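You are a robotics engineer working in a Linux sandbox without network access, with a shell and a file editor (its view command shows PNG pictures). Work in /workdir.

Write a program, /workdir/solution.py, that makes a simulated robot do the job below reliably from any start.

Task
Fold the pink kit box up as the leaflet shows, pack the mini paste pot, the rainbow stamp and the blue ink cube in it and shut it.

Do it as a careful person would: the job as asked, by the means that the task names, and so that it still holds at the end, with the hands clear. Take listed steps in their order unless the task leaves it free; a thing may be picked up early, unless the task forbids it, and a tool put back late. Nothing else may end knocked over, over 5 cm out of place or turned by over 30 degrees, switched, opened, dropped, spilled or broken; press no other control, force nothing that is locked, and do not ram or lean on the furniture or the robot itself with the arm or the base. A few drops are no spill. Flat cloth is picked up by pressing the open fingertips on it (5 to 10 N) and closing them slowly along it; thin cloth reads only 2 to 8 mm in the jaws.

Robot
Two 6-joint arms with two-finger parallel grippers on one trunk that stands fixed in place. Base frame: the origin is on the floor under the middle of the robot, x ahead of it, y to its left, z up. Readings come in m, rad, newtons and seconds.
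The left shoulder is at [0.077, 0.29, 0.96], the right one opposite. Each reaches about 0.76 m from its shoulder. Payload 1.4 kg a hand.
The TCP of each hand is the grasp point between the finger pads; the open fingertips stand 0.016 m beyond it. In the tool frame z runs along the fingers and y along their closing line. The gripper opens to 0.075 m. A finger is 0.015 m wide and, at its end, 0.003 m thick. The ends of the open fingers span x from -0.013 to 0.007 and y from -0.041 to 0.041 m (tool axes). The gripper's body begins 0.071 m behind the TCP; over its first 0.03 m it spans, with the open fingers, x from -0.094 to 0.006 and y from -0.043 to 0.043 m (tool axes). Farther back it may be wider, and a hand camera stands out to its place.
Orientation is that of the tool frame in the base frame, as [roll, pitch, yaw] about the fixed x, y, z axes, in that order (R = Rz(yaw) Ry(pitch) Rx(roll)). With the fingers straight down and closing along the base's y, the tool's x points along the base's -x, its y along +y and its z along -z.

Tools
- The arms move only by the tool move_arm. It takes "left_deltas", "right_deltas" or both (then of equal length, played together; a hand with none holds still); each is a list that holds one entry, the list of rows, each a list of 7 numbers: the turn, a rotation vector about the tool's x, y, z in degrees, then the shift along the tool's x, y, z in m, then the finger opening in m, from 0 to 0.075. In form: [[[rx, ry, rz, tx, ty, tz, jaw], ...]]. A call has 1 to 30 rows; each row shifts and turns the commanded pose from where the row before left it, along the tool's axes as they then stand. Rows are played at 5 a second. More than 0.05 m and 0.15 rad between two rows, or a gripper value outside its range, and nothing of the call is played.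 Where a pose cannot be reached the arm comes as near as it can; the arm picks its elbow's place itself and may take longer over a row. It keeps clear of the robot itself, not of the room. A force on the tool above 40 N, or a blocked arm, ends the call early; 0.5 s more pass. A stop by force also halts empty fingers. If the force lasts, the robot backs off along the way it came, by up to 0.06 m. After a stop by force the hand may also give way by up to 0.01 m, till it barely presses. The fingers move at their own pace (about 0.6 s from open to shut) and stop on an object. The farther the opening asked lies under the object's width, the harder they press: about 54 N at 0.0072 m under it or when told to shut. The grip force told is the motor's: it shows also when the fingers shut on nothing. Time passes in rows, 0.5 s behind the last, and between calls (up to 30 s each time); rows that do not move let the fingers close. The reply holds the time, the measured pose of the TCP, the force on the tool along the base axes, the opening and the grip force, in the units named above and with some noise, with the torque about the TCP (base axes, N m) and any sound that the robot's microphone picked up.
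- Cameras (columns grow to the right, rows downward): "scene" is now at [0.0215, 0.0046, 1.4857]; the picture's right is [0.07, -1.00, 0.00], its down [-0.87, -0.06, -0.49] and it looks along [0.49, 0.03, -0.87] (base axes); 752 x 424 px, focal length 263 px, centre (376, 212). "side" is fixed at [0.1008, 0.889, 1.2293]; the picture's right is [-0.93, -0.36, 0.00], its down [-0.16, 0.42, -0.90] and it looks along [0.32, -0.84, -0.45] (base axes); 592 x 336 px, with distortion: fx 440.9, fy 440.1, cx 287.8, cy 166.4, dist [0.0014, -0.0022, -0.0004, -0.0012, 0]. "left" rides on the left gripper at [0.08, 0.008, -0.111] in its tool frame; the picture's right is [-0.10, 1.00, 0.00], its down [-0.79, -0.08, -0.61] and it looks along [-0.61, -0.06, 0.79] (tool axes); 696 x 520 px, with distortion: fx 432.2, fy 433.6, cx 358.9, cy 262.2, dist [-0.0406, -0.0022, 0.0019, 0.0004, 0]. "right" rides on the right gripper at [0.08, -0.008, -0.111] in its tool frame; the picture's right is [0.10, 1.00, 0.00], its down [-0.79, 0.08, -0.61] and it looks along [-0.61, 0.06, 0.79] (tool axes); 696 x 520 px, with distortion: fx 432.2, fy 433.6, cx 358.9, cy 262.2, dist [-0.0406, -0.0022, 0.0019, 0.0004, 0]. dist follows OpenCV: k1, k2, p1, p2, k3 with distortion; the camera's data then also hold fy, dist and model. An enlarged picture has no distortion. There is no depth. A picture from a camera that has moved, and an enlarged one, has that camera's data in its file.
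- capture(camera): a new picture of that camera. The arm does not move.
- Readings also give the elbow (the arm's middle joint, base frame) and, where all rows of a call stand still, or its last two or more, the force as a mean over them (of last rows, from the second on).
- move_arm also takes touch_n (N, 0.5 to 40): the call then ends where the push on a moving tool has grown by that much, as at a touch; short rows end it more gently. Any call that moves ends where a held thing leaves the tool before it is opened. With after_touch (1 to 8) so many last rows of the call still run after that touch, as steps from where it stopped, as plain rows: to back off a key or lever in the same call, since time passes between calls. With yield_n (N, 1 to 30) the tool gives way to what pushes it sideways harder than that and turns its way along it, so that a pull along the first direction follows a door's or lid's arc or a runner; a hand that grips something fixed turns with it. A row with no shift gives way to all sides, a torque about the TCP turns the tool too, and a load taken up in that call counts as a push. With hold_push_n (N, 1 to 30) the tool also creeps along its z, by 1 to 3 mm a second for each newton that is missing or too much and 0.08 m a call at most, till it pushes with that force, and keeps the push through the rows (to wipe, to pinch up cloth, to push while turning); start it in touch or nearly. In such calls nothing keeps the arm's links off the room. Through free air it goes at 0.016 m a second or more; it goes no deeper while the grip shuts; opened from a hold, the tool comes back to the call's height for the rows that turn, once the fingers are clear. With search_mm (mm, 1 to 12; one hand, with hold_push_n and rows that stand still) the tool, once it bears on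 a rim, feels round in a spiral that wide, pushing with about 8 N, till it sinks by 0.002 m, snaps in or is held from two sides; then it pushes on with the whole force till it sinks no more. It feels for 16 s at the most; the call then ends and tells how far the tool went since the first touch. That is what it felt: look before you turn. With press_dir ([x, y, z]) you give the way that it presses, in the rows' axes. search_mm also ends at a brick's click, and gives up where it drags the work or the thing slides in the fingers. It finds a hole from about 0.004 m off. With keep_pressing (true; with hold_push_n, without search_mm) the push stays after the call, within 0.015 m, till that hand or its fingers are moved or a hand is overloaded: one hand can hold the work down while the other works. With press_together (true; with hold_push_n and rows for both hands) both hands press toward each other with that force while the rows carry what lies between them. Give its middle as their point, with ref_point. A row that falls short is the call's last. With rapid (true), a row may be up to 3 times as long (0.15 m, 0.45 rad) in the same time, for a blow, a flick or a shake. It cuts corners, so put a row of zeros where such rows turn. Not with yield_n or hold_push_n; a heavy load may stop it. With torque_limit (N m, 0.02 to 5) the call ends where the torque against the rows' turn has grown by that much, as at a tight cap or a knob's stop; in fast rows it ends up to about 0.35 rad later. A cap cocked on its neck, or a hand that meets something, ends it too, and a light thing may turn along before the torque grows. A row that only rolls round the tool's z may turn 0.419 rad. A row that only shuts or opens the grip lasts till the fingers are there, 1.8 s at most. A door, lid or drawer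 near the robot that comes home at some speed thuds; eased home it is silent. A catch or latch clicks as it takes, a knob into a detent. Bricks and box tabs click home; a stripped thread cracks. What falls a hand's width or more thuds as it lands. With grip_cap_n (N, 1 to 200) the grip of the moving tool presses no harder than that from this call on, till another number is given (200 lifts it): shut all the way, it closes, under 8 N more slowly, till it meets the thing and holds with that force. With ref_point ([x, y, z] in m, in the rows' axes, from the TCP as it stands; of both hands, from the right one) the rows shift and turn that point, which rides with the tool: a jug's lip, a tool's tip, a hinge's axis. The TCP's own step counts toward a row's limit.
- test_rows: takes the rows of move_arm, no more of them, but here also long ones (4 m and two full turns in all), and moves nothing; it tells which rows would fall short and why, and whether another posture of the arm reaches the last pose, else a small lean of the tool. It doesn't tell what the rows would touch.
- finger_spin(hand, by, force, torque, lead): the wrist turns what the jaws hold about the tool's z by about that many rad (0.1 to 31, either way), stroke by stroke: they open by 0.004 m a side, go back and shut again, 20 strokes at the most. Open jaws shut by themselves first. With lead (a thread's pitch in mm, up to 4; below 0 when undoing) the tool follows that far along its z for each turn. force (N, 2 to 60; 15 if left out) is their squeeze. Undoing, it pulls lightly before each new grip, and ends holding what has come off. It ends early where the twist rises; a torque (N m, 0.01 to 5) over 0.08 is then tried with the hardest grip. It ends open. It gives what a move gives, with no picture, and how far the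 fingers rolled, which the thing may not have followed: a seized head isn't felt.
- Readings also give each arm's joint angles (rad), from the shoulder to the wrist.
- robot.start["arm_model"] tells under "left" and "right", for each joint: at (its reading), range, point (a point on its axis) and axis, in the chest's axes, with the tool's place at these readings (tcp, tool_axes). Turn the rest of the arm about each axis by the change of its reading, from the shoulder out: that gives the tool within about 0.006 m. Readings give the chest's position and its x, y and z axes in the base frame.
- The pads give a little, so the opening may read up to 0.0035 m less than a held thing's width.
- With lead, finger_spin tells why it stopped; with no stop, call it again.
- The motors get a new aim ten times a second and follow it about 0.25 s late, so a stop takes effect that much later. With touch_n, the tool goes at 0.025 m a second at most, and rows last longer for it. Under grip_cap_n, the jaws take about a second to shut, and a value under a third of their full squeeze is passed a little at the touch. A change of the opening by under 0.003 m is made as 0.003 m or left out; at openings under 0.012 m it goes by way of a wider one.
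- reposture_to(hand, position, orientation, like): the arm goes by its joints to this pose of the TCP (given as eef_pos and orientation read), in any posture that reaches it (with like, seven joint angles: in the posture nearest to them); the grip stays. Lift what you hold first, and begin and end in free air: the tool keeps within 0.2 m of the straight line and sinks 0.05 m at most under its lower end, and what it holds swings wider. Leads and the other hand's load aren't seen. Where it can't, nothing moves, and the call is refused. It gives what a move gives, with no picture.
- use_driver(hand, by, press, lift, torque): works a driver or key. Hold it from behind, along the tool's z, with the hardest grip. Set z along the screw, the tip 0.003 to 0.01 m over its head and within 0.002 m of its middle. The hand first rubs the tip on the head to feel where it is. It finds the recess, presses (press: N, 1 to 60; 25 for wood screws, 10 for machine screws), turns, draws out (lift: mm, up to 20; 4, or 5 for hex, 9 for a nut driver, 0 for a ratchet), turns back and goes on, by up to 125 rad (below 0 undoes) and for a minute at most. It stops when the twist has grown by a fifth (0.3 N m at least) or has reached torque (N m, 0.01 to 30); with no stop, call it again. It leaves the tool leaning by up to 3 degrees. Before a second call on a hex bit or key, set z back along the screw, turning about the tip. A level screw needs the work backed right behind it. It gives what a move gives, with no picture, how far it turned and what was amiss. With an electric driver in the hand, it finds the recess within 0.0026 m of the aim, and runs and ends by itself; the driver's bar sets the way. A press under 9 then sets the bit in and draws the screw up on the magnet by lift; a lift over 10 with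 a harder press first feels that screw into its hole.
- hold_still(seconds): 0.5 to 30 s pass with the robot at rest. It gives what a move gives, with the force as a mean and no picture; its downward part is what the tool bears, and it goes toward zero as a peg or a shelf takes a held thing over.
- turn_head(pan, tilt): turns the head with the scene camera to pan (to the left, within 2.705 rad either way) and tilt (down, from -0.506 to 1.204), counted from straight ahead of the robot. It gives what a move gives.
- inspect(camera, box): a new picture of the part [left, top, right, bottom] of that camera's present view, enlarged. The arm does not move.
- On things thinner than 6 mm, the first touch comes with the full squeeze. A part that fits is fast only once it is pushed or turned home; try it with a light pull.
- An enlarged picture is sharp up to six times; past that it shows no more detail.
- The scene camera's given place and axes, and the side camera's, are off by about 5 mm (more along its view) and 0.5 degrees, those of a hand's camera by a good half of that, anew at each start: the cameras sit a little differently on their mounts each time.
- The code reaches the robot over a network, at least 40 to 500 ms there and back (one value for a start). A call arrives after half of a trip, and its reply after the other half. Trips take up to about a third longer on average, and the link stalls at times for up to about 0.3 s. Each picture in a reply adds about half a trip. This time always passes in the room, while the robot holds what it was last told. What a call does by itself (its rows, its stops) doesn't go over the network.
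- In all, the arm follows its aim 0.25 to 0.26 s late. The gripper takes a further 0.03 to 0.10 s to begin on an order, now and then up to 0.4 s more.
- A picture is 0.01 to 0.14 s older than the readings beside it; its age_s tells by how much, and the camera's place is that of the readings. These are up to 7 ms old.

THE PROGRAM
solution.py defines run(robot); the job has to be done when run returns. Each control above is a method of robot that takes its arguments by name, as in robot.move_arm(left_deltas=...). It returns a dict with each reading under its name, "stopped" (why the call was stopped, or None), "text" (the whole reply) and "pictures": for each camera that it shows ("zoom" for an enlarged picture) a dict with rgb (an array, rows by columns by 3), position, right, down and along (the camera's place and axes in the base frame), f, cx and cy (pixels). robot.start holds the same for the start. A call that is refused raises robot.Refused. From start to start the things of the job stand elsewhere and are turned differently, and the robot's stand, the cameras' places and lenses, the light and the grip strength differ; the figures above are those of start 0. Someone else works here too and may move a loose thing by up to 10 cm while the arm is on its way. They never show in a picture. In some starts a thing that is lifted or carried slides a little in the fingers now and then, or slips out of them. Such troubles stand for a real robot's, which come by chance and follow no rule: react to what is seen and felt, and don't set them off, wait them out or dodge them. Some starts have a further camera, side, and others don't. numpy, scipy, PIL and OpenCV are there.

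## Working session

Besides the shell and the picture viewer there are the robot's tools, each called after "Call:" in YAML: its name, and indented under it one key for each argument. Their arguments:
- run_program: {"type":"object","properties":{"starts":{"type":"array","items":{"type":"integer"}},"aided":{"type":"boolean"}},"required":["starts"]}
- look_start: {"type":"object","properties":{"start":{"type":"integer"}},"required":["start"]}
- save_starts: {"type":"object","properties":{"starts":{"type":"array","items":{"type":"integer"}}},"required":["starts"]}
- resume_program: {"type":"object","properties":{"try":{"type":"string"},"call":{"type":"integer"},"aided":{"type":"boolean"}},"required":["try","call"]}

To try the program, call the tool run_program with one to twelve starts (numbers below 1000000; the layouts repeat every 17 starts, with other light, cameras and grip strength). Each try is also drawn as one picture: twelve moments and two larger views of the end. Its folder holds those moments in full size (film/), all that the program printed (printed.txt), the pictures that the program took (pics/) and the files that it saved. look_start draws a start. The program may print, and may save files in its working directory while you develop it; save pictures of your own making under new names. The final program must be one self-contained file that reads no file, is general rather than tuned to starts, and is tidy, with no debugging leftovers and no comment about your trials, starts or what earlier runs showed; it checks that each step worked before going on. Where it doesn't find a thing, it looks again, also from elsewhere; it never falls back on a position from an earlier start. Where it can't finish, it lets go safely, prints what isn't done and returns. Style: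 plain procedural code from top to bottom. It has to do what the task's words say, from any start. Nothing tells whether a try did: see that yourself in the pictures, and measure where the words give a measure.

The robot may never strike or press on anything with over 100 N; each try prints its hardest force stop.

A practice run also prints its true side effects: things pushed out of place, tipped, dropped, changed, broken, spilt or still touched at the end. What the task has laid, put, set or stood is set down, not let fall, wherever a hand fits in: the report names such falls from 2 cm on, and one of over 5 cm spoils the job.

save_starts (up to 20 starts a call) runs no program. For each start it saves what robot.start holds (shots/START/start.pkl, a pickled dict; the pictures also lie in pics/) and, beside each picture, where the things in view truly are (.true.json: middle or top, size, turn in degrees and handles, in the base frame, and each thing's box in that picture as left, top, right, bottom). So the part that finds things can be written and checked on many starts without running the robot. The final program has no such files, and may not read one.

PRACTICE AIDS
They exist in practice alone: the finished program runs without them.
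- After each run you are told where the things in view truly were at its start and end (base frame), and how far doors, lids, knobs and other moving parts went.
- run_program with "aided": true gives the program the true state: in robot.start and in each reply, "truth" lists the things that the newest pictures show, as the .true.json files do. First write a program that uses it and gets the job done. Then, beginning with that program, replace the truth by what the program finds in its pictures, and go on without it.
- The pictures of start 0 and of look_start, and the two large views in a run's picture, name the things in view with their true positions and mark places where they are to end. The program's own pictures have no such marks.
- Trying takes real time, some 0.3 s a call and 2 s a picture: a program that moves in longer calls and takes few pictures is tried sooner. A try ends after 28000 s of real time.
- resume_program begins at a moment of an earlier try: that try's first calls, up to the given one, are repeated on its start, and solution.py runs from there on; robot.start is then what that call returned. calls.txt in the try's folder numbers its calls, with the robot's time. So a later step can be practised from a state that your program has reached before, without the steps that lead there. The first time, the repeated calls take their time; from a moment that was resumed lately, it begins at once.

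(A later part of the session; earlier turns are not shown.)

```bash
cd /workdir && cat dev/core.py dev/geo.py
```

```text
import numpy as np, cv2, pickle, json, time
from scipy.spatial.transform import Rotation as Ro
from scipy.optimize import least_squares
from scipy.spatial.distance import cdist
np.set_printoptions(precision=4, suppress=True, linewidth=200)
H = ('left', 'right')
S = {}
IDX = [0, 1, 3, 4, 5, 6]
DOWN = np.diag([-1., 1, -1])
X, Y, Z = np.eye(3)
def T(R, p):
    M = np.eye(4); M[:3, :3] = R; M[:3, 3] = p; return M
def inv(M):
    return T(M[:3, :3].T, -M[:3, :3].T @ M[:3, 3])
def tf(M, P):
    return np.asarray(P, float) @ M[:3, :3].T + M[:3, 3]
def rodr(a, t):
    K = np.array([[0, -a[2], a[1]], [a[2], 0, -a[0]], [-a[1], a[0], 0]])
    return np.eye(3) + np.sin(t) * K + (1 - np.cos(t)) * K @ K
def rot(ax, deg):
    return rodr(np.array(ax, float) / np.linalg.norm(ax), np.radians(deg))
def rv(R):
    return cv2.Rodrigues(np.ascontiguousarray(R))[0].ravel()
def Rv(v):
    return cv2.Rodrigues(np.array(v, float))[0]
def pose(r, h):
    return T(Ro.from_euler('xyz', r[h + '_orientation']).as_matrix(), r[h + '_eef_pos'])
def joints(r, h):
    return np.array(r[h + '_joint angles'])[IDX]
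def make_arm(start, h):
    m = start['arm_model'][h]; c = np.array(start['chest position'])
    ax = np.array(m['axis'])[IDX]; ax /= np.linalg.norm(ax, axis=1)[:, None]
    M = T(Ro.from_matrix(np.array(m['tool_axes']).T).as_matrix(), m['tcp'] + c)
    return dict(at=np.array(m['at'])[IDX], rng=np.array(m['range'])[IDX], pt=np.array(m['point'])[IDX] + c, ax=ax, M=M)
def fk(m, q, full=False):
    R = np.eye(3); p = np.zeros(3); P = []; A = []
    for i in range(6):
        P.append(R @ m['pt'][i] + p); A.append(R @ m['ax'][i])
        Ri = rodr(m['ax'][i], q[i] - m['at'][i]); p = p + R @ (m['pt'][i] - Ri @ m['pt'][i]); R = R @ Ri
    M = T(R @ m['M'][:3, :3], R @ m['M'][:3, 3] + p)
    return (M, np.array(P), np.array(A)) if full else M
def ik(m, G, q, n=30):
    q = np.array(q, float)
    for _ in range(n):
        M, P, A = fk(m, q, True)
        e = np.r_[G[:3, 3] - M[:3, 3], 0.2 * rv(G[:3, :3] @ M[:3, :3].T)]
        if np.linalg.norm(e) < 2e-5: break
        J = np.c_[np.cross(A, M[:3, 3] - P), 0.2 * A].T
        d = np.linalg.solve(J.T @ J + 1e-5 * np.eye(6), J.T @ e)
        q = q + d * min(1, 0.5 / np.abs(d).max())
    return q, np.linalg.norm(e)
def margin(m, q):
    return min((q - m['rng'][:, 0]).min(), (m['rng'][:, 1] - q).min())
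def rows(A, B, n, jaw):
    w = rv(A[:3, :3].T @ B[:3, :3]); out = []; P = A
    for i in range(1, n + 1):
        Q = T(A[:3, :3] @ Rv(w * i / n), A[:3, 3] + (B[:3, 3] - A[:3, 3]) * i / n)
        D = inv(P) @ Q; P = Q
        out.append([float(x) for x in (*np.degrees(rv(D[:3, :3])), *D[:3, 3], jaw)])
    return out
def init(robot):
    S['robot'] = robot; S['r'] = robot.start
    S['cmd'] = {h: pose(robot.start, h) for h in H}
    S['jaw'] = {h: robot.start[h + '_finger_gap'] for h in H}
    S['arm'] = {h: make_arm(robot.start, h) for h in H}
def go(step=0.03, turn=0.12, jaw={}, kw={}, **tg):
    n = 1
    for h, B in tg.items():
        A = S['cmd'][h]
        n = max(n, int(np.ceil(np.linalg.norm(B[:3, 3] - A[:3, 3]) / step)), int(np.ceil(np.linalg.norm(rv(A[:3, :3].T @ B[:3, :3])) / turn)))
    S['jaw'].update(jaw)
    rr = {h: rows(S['cmd'][h], B, n, min(0.075, max(0, S['jaw'][h]))) for h, B in tg.items()}
    for i in range(0, n, 30):
        r = S['robot'].move_arm(**{h + '_deltas': [v[i:i + 30]] for h, v in rr.items()}, **kw)
        if r['stopped'] or 'out of reach' in r['text']:
            print('STOPPED', r['stopped'], [l for l in r['text'].split('\n') if 'reach' in l]); break
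    S['cmd'].update(tg); S['r'] = r
    return r
def boxtruth(r):
    t = {a['name']: a for a in r['truth']}; b = t['pink kit box']; a = np.radians(b['yaw'])
    return T(rodr(Z, a), [b['centre'][0], b['centre'][1], 0.738])
# ---- geometry of arms, hands and box ------------------------------------------
WRIST = np.array([-0.044, 0, -0.166])
def arm_angles(m, G):
    """Plain geometric angles that put the tool at the poses G, and the arm's joint centres."""
    W = G[..., :3, :3] @ WRIST + G[..., :3, 3]; x, z = G[..., :3, 0], G[..., :3, 2]
    psi = np.arctan2(W[..., 1] - m['pt'][0][1], W[..., 0] - m['pt'][0][0]); o = 0 * psi
    u = np.stack([np.cos(psi), np.sin(psi), o], -1); n = np.cross(Z, u)
    gam = np.arctan2((z * u).sum(-1), z[..., 2]) % (2 * np.pi) - np.pi / 2
    e = np.cos(gam)[..., None] * u - np.sin(gam)[..., None] * Z; a5 = np.cross(e, n)
    shoulder = np.r_[m['pt'][0][:2], m['pt'][1][2]] + 0.02 * u; J4 = W - 0.0742 * e; d = J4 - shoulder
    L1, L2 = np.linalg.norm(np.diff(m['pt'][1:4], axis=0), axis=1); D = np.linalg.norm(d, axis=-1)
    dip = np.arctan2(-d[..., 2], (d * u).sum(-1))
    al = dip - np.arccos(np.clip((L1 ** 2 + D ** 2 - L2 ** 2) / (2 * L1 * D), -1, 1)); be = dip + np.arccos(np.clip((L2 ** 2 + D ** 2 - L1 ** 2) / (2 * L2 * D), -1, 1))
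    elbow = shoulder + L1 * (np.cos(al)[..., None] * u - np.sin(al)[..., None] * Z)
    ang = np.stack([psi, al, be - al, gam - be, np.arcsin(np.clip((z * n).sum(-1), -1, 1)), np.arctan2((x * np.cross(z, a5)).sum(-1), (x * a5).sum(-1))], -1)
    return ang, np.stack([shoulder, elbow, J4, J4 + 0.05 * a5, W + 0.05 * a5, W], -2), np.stack([Z + 0 * u, n, n, n, a5, z], -2)
def quick_ik(h, G):
    """Joint angles for many poses at once, their least distance from a joint limit, and the joint centres."""
    m = S['arm'][h]['nom']
    if 'zero' not in m:
        ang, _, axes = arm_angles(m, m['M']); m['sign'] = np.sign((axes * m['ax']).sum(1)); m['zero'] = m['at'] - m['sign'] * ang
    ang, centres, _ = arm_angles(m, inv(S['arm'][h]['base']) @ G); mid = m['rng'].mean(1)
    q = (m['sign'] * ang + m['zero'] - S['arm'][h]['x'][:6] - mid + np.pi) % (2 * np.pi) - np.pi + mid
    room = np.minimum(q - m['rng'][:, 0], m['rng'][:, 1] - q); room[..., 2] = np.minimum(room[..., 2], ang[..., 2] - 0.3); room[..., 4] -= 0.15
    return q, room.min(-1), centres
# ---- the box: panels in the flat blank's frame (x across, y toward the lid) ------
CARD = 0.0015
def both(half):
    return half + [(-x, y) for x, y in half[::-1]]
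PANELS = {'floor': (None, (0, 0), (0, 1), both([(.081, -.0845), (.081, .0845)])),
          'front wall': ('floor', (0, -.0845), (0, -1), both([(.082, -.1366), (.082, -.0845)])),
          'wall top': ('front wall', (0, -.1366), (0, -1), both([(.079, -.1413), (.079, -.1366)])),
          'inner wall': ('wall top', (0, -.1413), (0, -1), both([(.076, -.1918), (.0788, -.1413)])),
          'back wall': ('floor', (0, .0845), (0, 1), both([(.082, .0845), (.082, .1369)])),
          'lid': ('back wall', (0, .1369), (0, 1), both([(.0775, .1369), (.0775, .299)])),
          'flap': ('lid', (0, .299), (0, 1), both([(.073, .299), (.0615, .3422)]))}
for s, w in ((-1, 'left '), (1, 'right ')):
    for name, parent, at, out, shape in (
            ('side', 'floor', (.081, 0), (s, 0), [(.081, -.0826), (.1332, -.0826), (.1332, .0826), (.081, .0826)]),
            ('front ear', w + 'side', (.1075, -.0822), (0, -1), [(.0832, -.1418), (.1215, -.1418), (.1318, -.1218), (.1318, -.0822), (.0832, -.0822)]),
            ('back ear', w + 'side', (.1075, .0822), (0, 1), [(.0832, .0822), (.1318, .0822), (.1318, .119), (.1215, .139), (.0832, .139)]),
            ('lid wing', 'lid', (.0775, .218), (s, 0), [(.0775, .141), (.087, .1432), (.0955, .149), (.1045, .161), (.1222, .19), (.1222, .2758), (.0775, .2932)])):
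        PANELS[w + name] = (parent, (s * at[0], at[1]), out, [(s * x, y) for x, y in shape][::s])
def turns(axis, deg):
    """Rotation matrices about one axis for an array of angles."""
    K = np.cross(np.eye(3), np.array(axis, float) / np.linalg.norm(axis)); t = np.radians(deg)[..., None, None]
    return np.eye(3) + np.sin(t) * K + (1 - np.cos(t)) * (K @ K)
def poses(R, p, at=(0, 0, 0)):
    """Poses with the rotations R whose own point `at` lies on p."""
    p = p - (R @ np.array(at, float)[..., None])[..., 0]; G = np.zeros(p.shape[:-1] + (4, 4))
    G[..., :3, :3] = R; G[..., :3, 3] = p; G[..., 3, 3] = 1
    return G
def fold(name, deg):
    """The turn of a panel about its crease, in its parent's flat frame."""
    at = np.r_[PANELS[name][1], CARD / 2]
    return poses(turns(np.cross(np.r_[PANELS[name][2], 0], Z), deg), at, at)
def frames(B, ang):
    F = {'floor': B}
    for name, panel in list(PANELS.items())[1:]:
        F[name] = F[panel[0]] @ fold(name, ang[name])
    return F
def samples(shape):
    c = np.array(shape); pts = [a + (b - a) * t for a, b in zip(c, np.roll(c, 1, 0)) for t in np.arange(0, 1, 0.009 / np.linalg.norm(b - a))]
    pts += [(x, y) for x in np.arange(c[:, 0].min() + 0.01, c[:, 0].max(), 0.013) for y in np.arange(c[:, 1].min() + 0.01, c[:, 1].max(), 0.013)
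            if cv2.pointPolygonTest(np.float32(c), (x, y), True) > 0.004]
    return np.c_[pts, np.full(len(pts), CARD / 2)]
DOTS = {name: samples(panel[3]) for name, panel in PANELS.items()}
POT = 'mini paste pot'
SIZES = {POT: (0.04, 0.04, 0.028), 'rainbow stamp': (0.045, 0.035, 0.022), 'blue ink cube': (0.035, 0.035, 0.02)}
def rim(name):
    """The outline of a thing's foot."""
    return (turns(Z, np.arange(0, 360, 22.5)) @ X)[:, :2] * 0.02 if name == POT else np.array(both([(0.5, -0.5), (0.5, 0.5)])) * SIZES[name][:2]
DOTS.update({name: np.vstack([samples(rim(name)) + z * size[2] * Z for z in (0.4, 1)]) for name, size in SIZES.items()})
def cloud(skip=(), B=None, ang={}):
    """Points on the box (with some angles changed, some panels left out) and on the loose things."""
    F = {**frames(S['B'] if B is None else B, {**S['ang'], **ang}), **S['things']}
    return np.vstack([tf(F[n], DOTS[n]) for n in F if n not in skip] + [[0, 0, 0]])
# ---- clearance ---------------------------------------------------------------------
def hand_distance(P, jaw):
    """Distance (never too great) from points in the tool's frame to the gripper."""
    x, y, z = P[..., 0], np.abs(P[..., 1]), P[..., 2]; v = y - jaw / 2
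    back = np.minimum(-0.729 * (x + 0.004) + 0.684 * (z - 0.016), -0.353 * (x + 0.05) + 0.936 * (z + 0.033))
    wide = np.linalg.norm(np.maximum(0, [x - 0.006, np.maximum(z - 0.016, -0.071 - z), np.maximum(-v, 0.94 * (v - np.interp(z, [-0.057, -0.013, 0.016], [0.022, 0.006, 0.003])))]), axis=0)
    finger = np.maximum(wide, np.maximum(back, -0.095 - x))
    plate = np.linalg.norm(np.maximum(0, [np.abs(x + 0.044) - 0.05, y - 0.045, np.abs(z + 0.079) - 0.009]), axis=0)
    motor = np.linalg.norm([x + 0.044, y, np.maximum(0, np.abs(z + 0.145) - 0.04)], axis=0) - 0.031
    camera = np.linalg.norm([np.maximum(0, np.abs(x - 0.03) - 0.06), y, z + 0.122], axis=0) - np.interp(x, [0.05, 0.08], [0.016, 0.024])
    return np.minimum(np.minimum(finger, plate), np.minimum(motor, camera))
def hand_gap(G, jaw, P):
    return hand_distance((P - G[..., None, :3, 3]) @ G[..., :3, :3], jaw).min(-1)
def arm_balls(G, centres, jaw):
    """Balls (x, y, z, radius) that cover a hand, then its arm."""
    b = hand_balls(jaw); out = [np.concatenate([b[..., :3] @ np.swapaxes(G[..., :3, :3], -1, -2) + G[..., None, :3, 3], np.broadcast_to(HAND[:, 3:], G.shape[:-2] + (len(HAND), 1))], -1)]
    for i, n, r in ((0, 3, 0.055), (1, 6, 0.042), (2, 1, 0.04), (3, 2, 0.038), (4, 1, 0.036)):
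        c = centres[..., i, None, :] + (centres[..., i + 1, None, :] - centres[..., i, None, :]) * (np.arange(1, n + 1) / n)[:, None]
        out.append(np.concatenate([c, np.full(c.shape[:-1] + (1,), r)], -1))
    return np.concatenate(out, -2)
def swept(h, G, jaw):
    return arm_balls(G, quick_ik(h, G)[2], jaw).reshape(-1, 4)
def other(h):
    return 'left' if h == 'right' else 'right'
def room_gap(h, q, G, b):
    """Clearance of an arm's balls from the robot's beam (truly, and as the robot reckons), the table and what stands round the board."""
    r = b[..., 3]; u, v, z = np.moveaxis(tf(inv(S['board']), b[..., :3]), -1, 0)
    off = ((fkb(S['arm'][h]['nom'], q.reshape(-1, 6)).reshape(G.shape) - G) @ [0, 0, -0.07, 1])[..., None, :]
    beam = np.minimum(*[np.linalg.norm(np.maximum(0, [c[..., 0] - 0.15, c[..., 2] - 0.85, 0.798 - c[..., 2]]), axis=0) - r - m for c, m in ((b, 0.004), (b + off, 0.015))])
    leaflet = np.maximum(np.maximum(0.2 + 0.35 * z - u, z - 0.27), np.maximum(v - 0.32, -0.38 - v)) - r
    tins = np.maximum(np.maximum(0.42 - np.abs(v), z - 0.04), 0.02 - u) - r
    table = np.where(np.isin(np.arange(r.shape[-1]), TIPS), 1, z - r + 0.004)
    return np.minimum.reduce([beam, leaflet, tins, table, v + 0.6 - r]).min(-1)
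def gaps(G, balls, jaw, near, rival):
    """Clearance of each pose of a motion from the points `near` (one set, or one for each pose) and from the other arm."""
    sets = near if isinstance(near, list) else [near] * len(G); out = []
    for g, b, P, jaw in zip(G, balls, sets, np.broadcast_to(jaw, len(G))):
        close = P[np.linalg.norm(P - tf(g, [-0.02, 0, -0.08]), axis=1) < 0.17]
        out.append((min(hand_gap(g, jaw, close) if len(close) else 1, (cdist(b[-10:, :3], P[::3]) - b[-10:, 3:]).min()),
                    (cdist(b[:, :3], rival[:, :3]) - b[:, 3:] - rival[:, 3]).min() if len(rival) else 1))
    return np.array(out)
def best(h, G, jaw, cost=0, near=None, need=0.004, rival=None, tries=150):
    """Index and score of the best of the motions G (candidates by poses); the score is infinite if none will do."""
    q, room, centres = quick_ik(h, G); room = room.min(1); score = cost + 6 * np.maximum(0, 0.35 - room)
    ok = np.flatnonzero((room > 0.07) & (np.abs(np.diff(q, axis=1)).max((1, 2), initial=0) < 2) & np.isfinite(score))
    ok = ok[np.argsort(score[ok])[:1500]]; balls = arm_balls(G[ok], centres[ok], jaw); fixed = room_gap(h, q[ok], G[ok], balls).min(1)
    score = score[ok] + 40 * np.maximum(0, 0.015 - fixed) + np.where(fixed < 0.003, np.inf, 0)
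    near = cloud() if near is None else near; found = (0, np.inf)
    if rival is None: rival = swept(other(h), aim(other(h)), S['arm'][other(h)]['jaw'])
    for n, i in enumerate(np.argsort(score)):
        if score[i] >= found[1] or (n > tries and found[1] < np.inf): break
        gap, apart = gaps(G[ok[i]], balls[i], jaw, near, rival).min(0)
        total = score[i] + 100 * max(0, need + 0.008 - gap) + 40 * max(0, 0.05 - apart)
        if gap >= need and apart > 0.022 and total < found[1]: found = (ok[i], total)
    return found
def choose(what, h, G, *args, **kw):
    i, score = best(h, G, *args, **kw)
    if score == np.inf: raise Trouble('the %s hand finds no way to %s' % (h, what))
    note(what, h, '%.2f' % score)
    return i
def grid(*axes):
    return [a.ravel() for a in np.meshgrid(*[np.array(a, float) for a in axes])]
def stances(most, step=12):
    """Rotations of a tool that leans up to `most` degrees from straight down, any way round; and their lean."""
    a, b, roll = grid(np.arange(-5, 6) * step, np.arange(-5, 6) * step, np.arange(0, 360, 30)); lean = np.hypot(a, b); k = lean <= most
    return Ro.from_rotvec(np.c_[a, b, 0 * a][k], degrees=True).as_matrix() @ turns(Z, roll[k]) @ DOWN, lean[k]
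def backed(G, d):
    """The poses drawn back along their fingers."""
    return G @ T(np.eye(3), [0, 0, -d])
def moved(G, d):
    return poses(G[..., :3, :3], G[..., :3, 3] + d)
```

```bash
cd /workdir && cat dev/vis0.py dev/ctl.py dev/cal0.py
```

```text
from core import *
from scipy.ndimage import map_coordinates
HALF=[(0,-.1918),(.0274,-.1918),(.029,-.1938),(.0615,-.1938),(.063,-.1918),(.076,-.1918),(.079,-.1366),(.082,-.1366),None,
 (.0832,-.1418),(.1215,-.1418),(.1318,-.1218),(.1318,-.0826),None,(.1332,-.0826),(.1332,.0826),None,(.1318,.0826),(.1318,.119),(.1215,.139),(.0832,.139),None,
 (.087,.1432),(.0955,.149),(.1045,.161),(.1135,.175),(.1222,.190),(.1222,.2758),(.0775,.2932),None,(.073,.299),(.0615,.3422),(0,.3422),None,
 (.0268,-.0782),(.0634,-.0782),None,(.0634,-.0817),(.0268,-.0817)]
def outline(step=0.004):
    P=[];D=[];I=[]
    for s in (1,-1):
        for k,(a,b) in enumerate(zip(HALF[:-1],HALF[1:])):
            if a is None or b is None: continue
            a=np.array([s*a[0],a[1],0]); b=np.array([s*b[0],b[1],0]); L=np.linalg.norm(b-a)
            if L<0.006: continue
            for t in np.arange(0.002,L-0.0015,step):
                P.append(a+(b-a)*t/L); d=(b-a)/L; D.append(s*np.array([d[1],-d[0],0])); I.append(k)
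    P=np.array(P);D=np.array(D);I=np.array(I)
    D[I>=len(HALF)-6]*=1
    return P,D,I
def campose(p):
    R=np.array([p['right'],p['down'],p['along']]).T
    return T(Ro.from_matrix(R).as_matrix(),p['position'])
def pix(p,Xc):
    z=np.maximum(Xc[...,2],1e-3); x=Xc[...,0]/z; y=Xc[...,1]/z
    if 'dist' in p:
        k1,k2,p1,p2,k3=p['dist']; r2=np.minimum(x*x+y*y,3); g=1+k1*r2+k2*r2**2+k3*r2**3
        x,y=x*g+2*p1*x*y+p2*(r2+2*x*x), y*g+p1*(r2+2*y*y)+2*p2*x*y
    return np.stack([x*p['f']+p['cx'],y*p.get('fy',p['f'])+p['cy']],-1)
def fingermask(p,tool,jaw,grow=0.004):
    C=inv(campose(p))@tool; m=np.zeros(p['rgb'].shape[:2],np.uint8)
    for s in (1,-1):
        for part in ([(.006,.002,.016),(-.005,.002,.016),(.006,.006,-.013),(-.032,.006,-.013)],[(.006,.006,-.013),(-.032,.006,-.013),(.006,.023,-.057),(-.07,.023,-.057)],[(.006,.024,-.05),(-.095,.024,-.05),(.006,.024,-.075),(-.095,.024,-.075)]):
            pts=np.array([(x,s*(jaw/2+y*k),z) for x,y,z in part for k in (0,1)])
            cv2.fillConvexPoly(m,cv2.convexHull(pix(p,tf(C,pts)).astype(np.int32)),1)
    pts=np.array([(x,y,z) for x in(.006,-.095) for y in(-.05,.05) for z in(-.068,-.08)]); cv2.fillConvexPoly(m,cv2.convexHull(pix(p,tf(C,pts)).astype(np.int32)),1)
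    k=int(grow/0.13*p['f'])*2+1
    return cv2.dilate(m,np.ones((k,k)))>0
def fitblank(p,CB,mask,dbg=False,ranges=(40,25,12,6,3,3)):
    # CB: box in camera frame
    im=p['rgb'].astype(np.float32); lin=im[...,0]
    P,N,I=outline(); hh,ww=lin.shape
    pink=cv2.GaussianBlur((im[...,0]-im[...,1]),(0,0),1.0)
    for rg in ranges:
        cam=inv(CB)[:3,3]; PP=P.copy(); PP[:,2]=np.where(((cam-P)*N).sum(1)>0,0.0,0.0015)
        uv=pix(p,tf(CB,PP)); n=pix(p,tf(CB,PP+N*1e-3))-uv; t=pix(p,tf(CB,PP+np.cross(N,Z)*1e-3))-uv; t/=np.linalg.norm(t,axis=1)[:,None]+1e-9
        n=n-t*(n*t).sum(1)[:,None]; n/=np.linalg.norm(n,axis=1)[:,None]+1e-9
        s=np.arange(-rg-2,rg+2.01,0.5); Q=uv[:,None]+n[:,None]*s[None,:,None]
        f=pink if rg>6 else lin
        v=map_coordinates(f,[Q[...,1],Q[...,0]],order=1,cval=np.nan); mm=map_coordinates(mask.astype(np.uint8),[Q[...,1],Q[...,0]],order=0,cval=1)>0
        v[mm]=np.nan; g=np.nan_to_num(v[:,:-4]-v[:,4:],nan=-1); k=g.argmax(1); gi=np.arange(len(k))
        ok=(g[gi,k]>(10 if rg>6 else 25))&(k>1)&(k<g.shape[1]-2)
        if rg>6: ok&=I<len(HALF)-6
        k=np.clip(k,2,g.shape[1]-3); w=np.maximum(g[gi[:,None],k[:,None]+np.arange(-2,3)],0)**2; off=s[k+2]+0.5*(w@np.arange(-2,3))/(w.sum(1)+1e-9)
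        tgt=uv+n*off[:,None]
        def res(x): return ((pix(p,tf(T(Rv(x[:3]),x[3:6]*0.3)@CB,PP[ok]))-tgt[ok])*n[ok]).sum(1)
        o=least_squares(lambda x:np.r_[res(x),x*(50 if rg>12 else 1)],np.zeros(6),loss='cauchy',f_scale=max(.4,rg/8))
        CB=T(Rv(o.x[:3]),o.x[3:6]*0.3)@CB; e=res(o.x)
    sc=np.abs(((pix(p,tf(CB,PP+N*1e-3))-pix(p,tf(CB,PP)))*n).sum(1))
    return CB,e,ok,dict(uv=pix(p,tf(CB,PP)),tgt=tgt,I=I,mm=-e/sc[ok],P=P,cov=np.linalg.inv(o.jac.T@o.jac))
# ---- control -----------------------------------------------------------------
BAND = np.radians([0.28, 1.0, 0.75, 0.6, 0.5, 0.45])
TIP = np.array([0.001, 0, 0.016])
PLAY = np.radians([0.15, 0.07, 0.03, 0.07, 0.07, 0.05])
FLEX = np.radians([0, 0.04, 0, 0.3, 0.35, 0])
def flex(m, q):
    M, P, A = fk(m, q, True)
    C = np.array([(P[1] + P[2]) / 2, (P[2] + P[3]) / 2, (P[3] + P[4]) / 2, P[5], tf(M, [-0.04, 0, -0.09])]); W = 9.81 * np.array([1.47, .98, .47, .4, .7])
    g = np.zeros(6)
    for j in (1, 3, 4):
        d = W[j - 1:] @ (C[j - 1:] - P[j]); g[j] = A[j][1] * d[0] - A[j][0] * d[1]
    return FLEX * g
class Trouble(Exception):
    pass
def setup(robot):
    S.update(robot=robot, log=[])
    S['arm'] = {h: make_arm(robot.start, h) for h in H}
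    for h in H:
        a = S['arm'][h]
        a.update(nom=dict(a), base=np.eye(4), x=np.zeros(18), cmd=joints(robot.start, h), mount=np.eye(4), up=BAND + PLAY, down=-BAND - PLAY, jaw=min(0.075, robot.start[h + '_finger_gap']), q=joints(robot.start, h))
    take(robot.start)
    for h in H:
        a = S['arm'][h]; a['aim'] = a['q'].copy()
def take(r):
    S['r'] = r
    for l in r.get('text', '').split('\n'):
        if 'click' in l or 'thud' in l or 'sound' in l: print('HEARD', l)
    for h in H:
        a = S['arm'][h]
        q = ik(a['nom'], pose(r, h), joints(r, h))[0]; a['sag'] = flex(a['nom'], q)
        S['log'].append((h, a['cmd'].copy(), q, np.r_[r[h + '_force'], r[h + '_moment']], r['time_s']))
        a['q'] = q + a['sag'] - PLAY * np.clip(2 * (a['cmd'] - q) / BAND, -1, 1)
def lag(a):
    return a['cmd'] + a['sag'] - a['q']
def here(h):
    a = S['arm'][h]; return fk(a, a['q'])
def aim(h):
    a = S['arm'][h]; return fk(a, a['aim'])
def send(cmds, **kw):
    """cmds: hand -> list of (joint command, jaw)."""
    n = max(len(c) for c in cmds.values())
    cmds = {h: c + [c[-1]] * (n - len(c)) for h, c in cmds.items()}
    out = {h: [] for h in cmds}; last = {h: S['arm'][h]['cmd'] for h in cmds}
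    for k in range(n):
        cut = 1
        for h in cmds:
            D = inv(fk(S['arm'][h]['nom'], last[h])) @ fk(S['arm'][h]['nom'], cmds[h][k][0])
            cut = max(cut, int(np.linalg.norm(D[:3, 3]) / 0.047) + 1, int(np.linalg.norm(rv(D[:3, :3])) / 0.14) + 1)
        for h in cmds:
            out[h] += [(last[h] + (cmds[h][k][0] - last[h]) * i / cut, cmds[h][k][1]) for i in range(1, cut + 1)]
            last[h] = cmds[h][k][0]
    i = 0
    while i < len(out[h]):
        args = {}
        for h in cmds:
            a = S['arm'][h]; P = fk(a['nom'], a['cmd']); rr = []
            for q, jaw in out[h][i:i + 30]:
                Q = fk(a['nom'], q); rr += rows(P, Q, 1, min(0.075, max(0.0, jaw))); P = Q
            args[h + '_deltas'] = [rr]; a['cmd'] = q; a['jaw'] = jaw
        r = S['robot'].move_arm(**args, **kw); take(r); S['calls'] = S.get('calls', 0) + 1
        if r['stopped'] or 'out of reach' in r['text']:
            for h in cmds: a = S['arm'][h]; a['cmd'] = ik(a['nom'], pose(r, h), joints(r, h))[0]
            if 'left the tool' in str(r['stopped']):
                print('STOP', r['stopped']); i += int(r['stopped'].split('row ')[1].split()[0]) - 1
                return send({h: out[h][i:] for h in cmds}, **kw)
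            for h in cmds: a = S['arm'][h]; a['aim'] = a['q']; a['push'] = np.zeros(3)
            raise Trouble(str(r['stopped']) + ' ' + ' '.join(l for l in r['text'].split('\n') if 'reach' in l or 'meet' in l))
        i += 30
    return r
STIFF = np.array([75, 75, 75, 11, 10, 8.])
def jac(a, q, at=TIP):
    M, P, A = fk(a, q, True); return np.cross(A, tf(M, at) - P).T
def lead(a, path, push):
    """Joint commands for a joint path, led by the friction lag and by the push to be exerted."""
    mid, half = (a['up'] + a['down']) / 2, (a['up'] - a['down']) / 2; old = a.get('push', np.zeros(3))
    s = a.get('s', np.zeros(6)) if old.any() else np.clip((lag(a) - mid) / half, -1, 1); prev = a['aim'] if old.any() else a['q']; out = []
    push = np.array(push, float)
    if push.ndim == 1: push = [old + (push - old) * min(1, (k + 1) / min(3, len(path))) for k in range(len(path))]
    for q, F in zip(path, push):
        s = np.clip(s + (q - prev) / (0.12 * half), -1, 1); prev = q
        out.append(np.clip(q - flex(a['nom'], q) + mid + s * half + F @ jac(a, q) / STIFF, a['rng'][:, 0] + 0.004, a['rng'][:, 1] - 0.004))
    a['push'] = np.array(F); a['s'] = s
    return out
def run_joints(paths, jaws={}, learn=False, push={}, **kw):
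    cmds = {}
    for h, p in paths.items():
        a = S['arm'][h]; j = np.broadcast_to(jaws.get(h, a['jaw']), len(p))
        cmds[h] = list(zip(lead(a, p, push.get(h, [0, 0, 0])), j)); a['from'] = a['q']; a['aim'] = p[-1]
    r = send(cmds, **kw)
    if learn:
        for h, p in paths.items():
            a = S['arm'][h]; d = p[-1] - (p[-3] if len(p) > 2 else a['from']); e = np.clip(lag(a), -2.5 * BAND, 2.5 * BAND)
            a['up'] = np.where(d > BAND, a['up'] + 0.25 * (e - a['up']), a['up'])
            a['down'] = np.where(d < -BAND, a['down'] + 0.25 * (e - a['down']), a['down'])
            gap = np.maximum(0, BAND - (a['up'] - a['down'])) / 2; a['up'] = a['up'] + gap; a['down'] = a['down'] - gap
    return r
def between(A, B, t):
    tip = tf(A, TIP) * (1 - t) + tf(B, TIP) * t; R = A[:3, :3] @ Rv(rv(A[:3, :3].T @ B[:3, :3]) * t)
    return T(R, tip - R @ TIP)
def line(step=0.01, turn=5, jaws={}, learn=False, push={}, kw={}, **ways):
    """Straight moves through poses; both hands keep in step from pose to pose."""
    ways = {h: [aim(h)] + (w if isinstance(w, list) else [w]) for h, w in ways.items()}
    n = max(len(w) for w in ways.values()); ways = {h: w + [w[-1]] * (n - len(w)) for h, w in ways.items()}
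    paths = {h: [] for h in ways}; q = {h: S['arm'][h]['aim'] for h in ways}
    for k in range(1, n):
        cut = max(max(1, int(np.ceil(np.linalg.norm(tf(w[k], TIP) - tf(w[k - 1], TIP)) / step - 1e-6)), int(np.ceil(np.degrees(np.linalg.norm(rv(w[k][:3, :3].T @ w[k - 1][:3, :3]))) / turn - 1e-6))) for w in ways.values())
        for i in range(1, cut + 1):
            for h, w in ways.items():
                a = S['arm'][h]; q[h], e = ik(a, between(w[k - 1], w[k], i / cut), q[h])
                if e > 1e-3 or margin(a, q[h]) < 0: raise Trouble('%s hand cannot reach %s' % (h, np.degrees(q[h]).round()))
                paths[h].append(q[h])
    return run_joints(paths, jaws, learn, push, **kw)
def solve(h, G, q=None):
    a = S['arm'][h]
    if q is None:
        d = tf(G, [-0.044, 0, -0.17]) - a['pt'][0]; yaw = np.arctan2(d[1], d[0]) * a['ax'][0][2]
        for roll in (0, 1.5, -1.5):
            q, e = ik(a, G, [yaw, 0.8, 1.8, 0.5, 1.57, roll])
            if e < 1e-4 and margin(a, q) > 0: break
    else: q, e = ik(a, G, q)
    return q, (margin(a, q) if e < 1e-4 else -1)
def swing(jaws={}, **goals):
    paths = {}
    for h, G in goals.items():
        a = S['arm'][h]; q, m = solve(h, G) if np.ndim(G) == 2 else (G, 1)
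        if m < 0: raise Trouble('%s hand cannot reach' % h)
        n = int(np.abs(q - a['aim']).max() / 0.08) + 1
        paths[h] = [a['aim'] + (q - a['aim']) * i / n for i in range(1, n + 1)]
    return run_joints(paths, jaws, True)
def miss(h):
    return tf(here(h), TIP) - tf(aim(h), TIP)
def settle(*hands, tol=0.0008, tries=6):
    for _ in range(tries):
        cmds = {}
        for h in hands:
            a = S['arm'][h]
            if np.linalg.norm(miss(h)) < tol: continue
            M, P, A = fk(a, a['q'], True); J = np.cross(A, tf(M, TIP) - P).T
            e = a['aim'] - a['q']; e = e + np.linalg.solve(J.T @ J + 0.003 * np.eye(6), J.T @ (-miss(h) - J @ e))
            best = None
            for pick in ([0], [1], [2], [3], [4], [0, 1], [0, 2], [0, 3], [1, 4], [2, 4], [3, 4], [1, 2], [1, 3], [2, 3], [0, 1, 2], [0, 1, 3], [0, 2, 3], [1, 2, 4], [1, 3, 4], [2, 3, 4]):
                w = 0.03; d = np.zeros(6); e = a['aim'] - a['q']
                d[pick] = np.linalg.solve(J[:, pick].T @ J[:, pick] + w * w * np.eye(len(pick)), J[:, pick].T @ -miss(h) + w * w * e[pick])
                cost = np.sum((J @ d + miss(h)) ** 2) + w * w * np.sum((d - e) ** 2) + np.sum((np.linalg.norm(J[:, pick], axis=0) * 0.14 * BAND[pick]) ** 2)
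                if best is None or cost < best[0]: best = cost, d
            d = best[1]; now = lag(a)
            cmds[h] = [(a['q'] - a['sag'] + d + np.where(d > 0, np.maximum(now, 0.9 * a['up']), np.where(d < 0, np.minimum(now, 0.9 * a['down']), 0.6 * now)), a['jaw'])]
        if not cmds: break
        send(cmds)
def tool(point, way, side, at=TIP):
    """Pose with tool point `at` on `point`, fingers along `way`, tool x as near `side` as may be."""
    z = np.array(way, float) / np.linalg.norm(way); x = np.array(side, float) - z * np.dot(side, z); x /= np.linalg.norm(x)
    R = np.array([x, np.cross(z, x), z]).T
    return T(R, np.array(point) - R @ at)
def shift(M, d):
    return T(M[:3, :3], M[:3, 3] + d)
def snap(camera):
    r = S['robot'].capture(camera=camera); p = dict(r['pictures'][camera]); p['camera'] = camera; p['truth'] = r.get('truth'); S['calls'] = S.get('calls', 0) + 1
    p['q'] = {h: S['arm'][h]['q'].copy() for h in H}; p['gap'] = {h: S['r'][h + '_finger_gap'] for h in H}
    return p
def nominal_mount(h):
    s = 1 if h == 'left' else -1
    return T(Ro.from_matrix(np.array([[-.0975 * s, .995, 0], [-.787, -.077 * s, -.612], [-.609, -.06 * s, .791]]).T).as_matrix(), [.08, .0075 * s, -.1113])
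def eye(p):
    h = p['camera']
    if h not in H: return campose(p)
    a = S['arm'][h]; return fk(a, p['q'][h]) @ nominal_mount(h) @ a['mount']
def row(a, b, n=5):
    return np.linspace(a, b, n)
HAND = np.vstack([part for s in (1, -1) for part in (row([0.003, 0, 0.013, 0.004], [0.003, s * 0.022, -0.06, 0.004]), row([-0.003, 0, 0.013, 0.004], [-0.09, s * 0.022, -0.06, 0.004]),
                                                    row([-0.085, s * 0.034, -0.08, 0.01], [-0.003, s * 0.034, -0.08, 0.01]))] +
                 [row([-0.044, 0, -0.1, 0.029], [-0.044, 0, -0.19, 0.029]), [[0.0895, 0, -0.122, 0.018], [0.05, 0, -0.122, 0.012], [0.015, 0, -0.122, 0.014]]])
SPREAD = np.outer(np.repeat([0.5, 0, -0.5, 0], [10, 5, 10, 13]), [0, 1, 0, 0])
def hand_balls(jaw):
    return HAND + SPREAD * np.asarray(jaw)[..., None, None]
TIPS = [0, 5, 15, 20]
def beam_gap(G, jaw):
    b = hand_balls(jaw); P = tf(G, b[:, :3])
    return (np.linalg.norm(np.maximum(0, np.c_[P[:, 0] - 0.15, P[:, 2] - 0.85, 0.798 - P[:, 2]]), axis=1) - b[:, 3]).min() - 0.015
def grip(**jaws):
    return send({h: [(S['arm'][h]['cmd'], j)] for h, j in jaws.items()})
def force(h, at=TIP):
    """Force that the hand exerts, judged by how far the joints lag behind their command."""
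    a = S['arm'][h]; t = STIFF * (lag(a) - (a['up'] + a['down']) / 2 - a.get('s', 0) * (a['up'] - a['down']) / 2); w = 1 / (STIFF * BAND)
    return np.linalg.lstsq(jac(a, a['q'], at).T * w[:, None], t * w, rcond=None)[0]
def hand_ok(G, B):
    pts = tf(G, [[0, .04, .016], [0, -.04, .016], [.1, 0, -.12], [-.1, .06, -.06], [-.1, -.06, -.06], [-0.044, 0, -0.2], [-0.12, 0, -0.2]])
    return pts[:, 2].min() > 0.80 and tf(inv(B), pts)[:, 0].max() < 0.2 and not ((pts[:, 0] < 0.17) & (pts[:, 2] < 0.97)).any()
def calibrate(B):
    park = {'left': T(DOWN, [0.2, 0.5, 0.98]), 'right': T(DOWN, [0.22, -0.36, 0.98])}
    swing(**park); obs = []; rng = np.random.default_rng(0)
    for h in H:
        a = S['arm'][h]; C = []
        while len(C) < 60:
            R = rot([*rng.normal(size=2), 0], rng.uniform(0, 50)) @ rot(Z, rng.uniform(-130, 130)) @ DOWN
            d = R @ [-0.45, 0, 0.89]
            if d[2] > -0.75: continue
            G = T(R, tf(B, [rng.uniform(-.04, .04), rng.uniform(-.08, .06), 0]) - d * rng.uniform(0.24, 0.32) - R @ [0.08, 0, -0.111])
            if not hand_ok(G, B): continue
            q, m = solve(h, G)
            if m > 0.08: C.append(q)
        pick = [min(C, key=lambda q: np.linalg.norm(q - np.mean(C, 0)))]
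        while len(pick) < 8: pick.append(max(C, key=lambda q: min(np.linalg.norm((q - p) * [2, 2, 2, 1.5, 1.5, 1]) for p in pick)))
        pick = pick[:1] + sorted(pick[1:], key=lambda q: q[5])
        for q in pick:
            swing(**{h: q}); p = snap(h)
            m = fingermask(dict(p), pose(S['r'], h), 0.075)
            CB, e, ok, d = fitblank(p, inv(eye(p)) @ B, m)
            if (abs(e) < 0.7).sum() > 80 and (abs(e) < 0.7).mean() > 0.75:
                obs.append((h, p['q'][h], CB, np.linalg.cholesky(np.linalg.inv(d['cov'] * 0.3 ** 2 + np.diag([0.0015] * 3 + [0.0004 / 0.3] * 3) ** 2)).T)); e = fitcal(obs, B, h)
        swing(**{h: park[h]})
        print('cal', len(obs), np.abs(e).mean().round(2), np.degrees(a['x'][[0,1,2,3,4,5,12,13]]).round(1), (a['x'][15:] * 1e3).round(1))
    return B
def fkb(m, Q):
    R = np.broadcast_to(np.eye(3), (len(Q), 3, 3)); p = np.zeros((len(Q), 3))
    for i in range(6):
        a = m['ax'][i]; K = np.array([[0, -a[2], a[1]], [a[2], 0, -a[0]], [-a[1], a[0], 0]]); t = (Q[:, i] - m['at'][i])[:, None, None]
        Ri = np.eye(3) + np.sin(t) * K + (1 - np.cos(t)) * (K @ K); p = p + np.einsum('nij,nj->ni', R, m['pt'][i] - Ri @ m['pt'][i]); R = R @ Ri
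    M = np.zeros((len(Q), 4, 4)); M[:, :3, :3] = R; M[:, :3, 3] = p; M[:, 3, 3] = 1
    return M @ m['M']
def fitcal(obs, B, h):
    a = S['arm'][h]; m = a['nom']; obs = [o for o in obs if o[0] == h]
    Q = np.array([o[1] for o in obs]); BC = np.array([inv(o[2]) for o in obs]); W = np.array([o[3] for o in obs])
    pr = np.array([.012] * 3 + [.025] * 3 + [.009] * 3 + [.002] * 3 + [.007, .012, 1e-4, .007, .007, .007])
    def base(x): return T(Rv(x[12:15]), m['pt'][0] - Rv(x[12:15]) @ m['pt'][0] + x[15:18])
    def f(z):
        x = z * pr; E = np.linalg.inv(base(x) @ fkb(m, Q + x[:6]) @ nominal_mount(h) @ T(Rv(x[6:9]), x[9:12])) @ B @ BC
        return np.einsum('nij,nj->ni', W, np.c_[(E[:, 2, 1] - E[:, 1, 2]) / 2, (E[:, 0, 2] - E[:, 2, 0]) / 2, (E[:, 1, 0] - E[:, 0, 1]) / 2, E[:, :3, 3] / 0.3]).ravel()
    z = least_squares(lambda z: np.r_[f(z), z], np.zeros(18), loss='soft_l1', f_scale=2, max_nfev=30).x; x = z * pr; G = base(x)
    a.update(at=m['at'] - x[:6], pt=tf(G, m['pt']), ax=m['ax'] @ G[:3, :3].T, M=G @ m['M'], mount=T(Rv(x[6:9]), x[9:12]), x=x, base=G)
    return f(z)
def angles(cam='scene'):
    p = snap(cam); t = p['truth']; b = [a for a in t if a['name'] == 'pink kit box']
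    sh = lambda n: ''.join(w[0] if w not in ('lid','flap') else w for w in n.split()[3:])
    return ' '.join('%s=%.0f' % (sh(a['name']), a['now']) for a in sorted(t, key=lambda a: a['name']) if 'now' in a and abs(a['now']) > 0.5) + (' | box %s %s t%s' % (b[0]['centre'], b[0]['yaw'], b[0]['tilt']) if b else '')
def zoom(cam, P, half):
    p = S['robot'].start['pictures'][cam]; Xc = tf(inv(campose(p)), P); u, v = pix(p, Xc)
    hh = half / Xc[2] * p['f']; h, w = p['rgb'].shape[:2]; hw = hh * w / h; S['calls'] = S.get('calls', 0) + 1
    return S['robot'].inspect(camera=cam, box=[int(max(0, u - hw)), int(max(0, v - hh)), int(min(w, u + hw)), int(min(h, v + hh))])
def save(name, **kw):
    pickle.dump(({k: v for k, v in S.items() if k != 'robot'}, S['robot'].start if 'start' not in S else S['start'], kw), open('/workdir/state/%s.pkl' % name, 'wb')); print('saved', name, 'at call', S['calls'])
def load(robot, name):
    s, st, kw = pickle.load(open('/workdir/state/%s.pkl' % name, 'rb')); S.update(s); S['log'] = []; S['t0'] = time.time(); S['robot'] = robot; S['start'] = st
    robot.start['pictures'] = st['pictures']
    return kw
```

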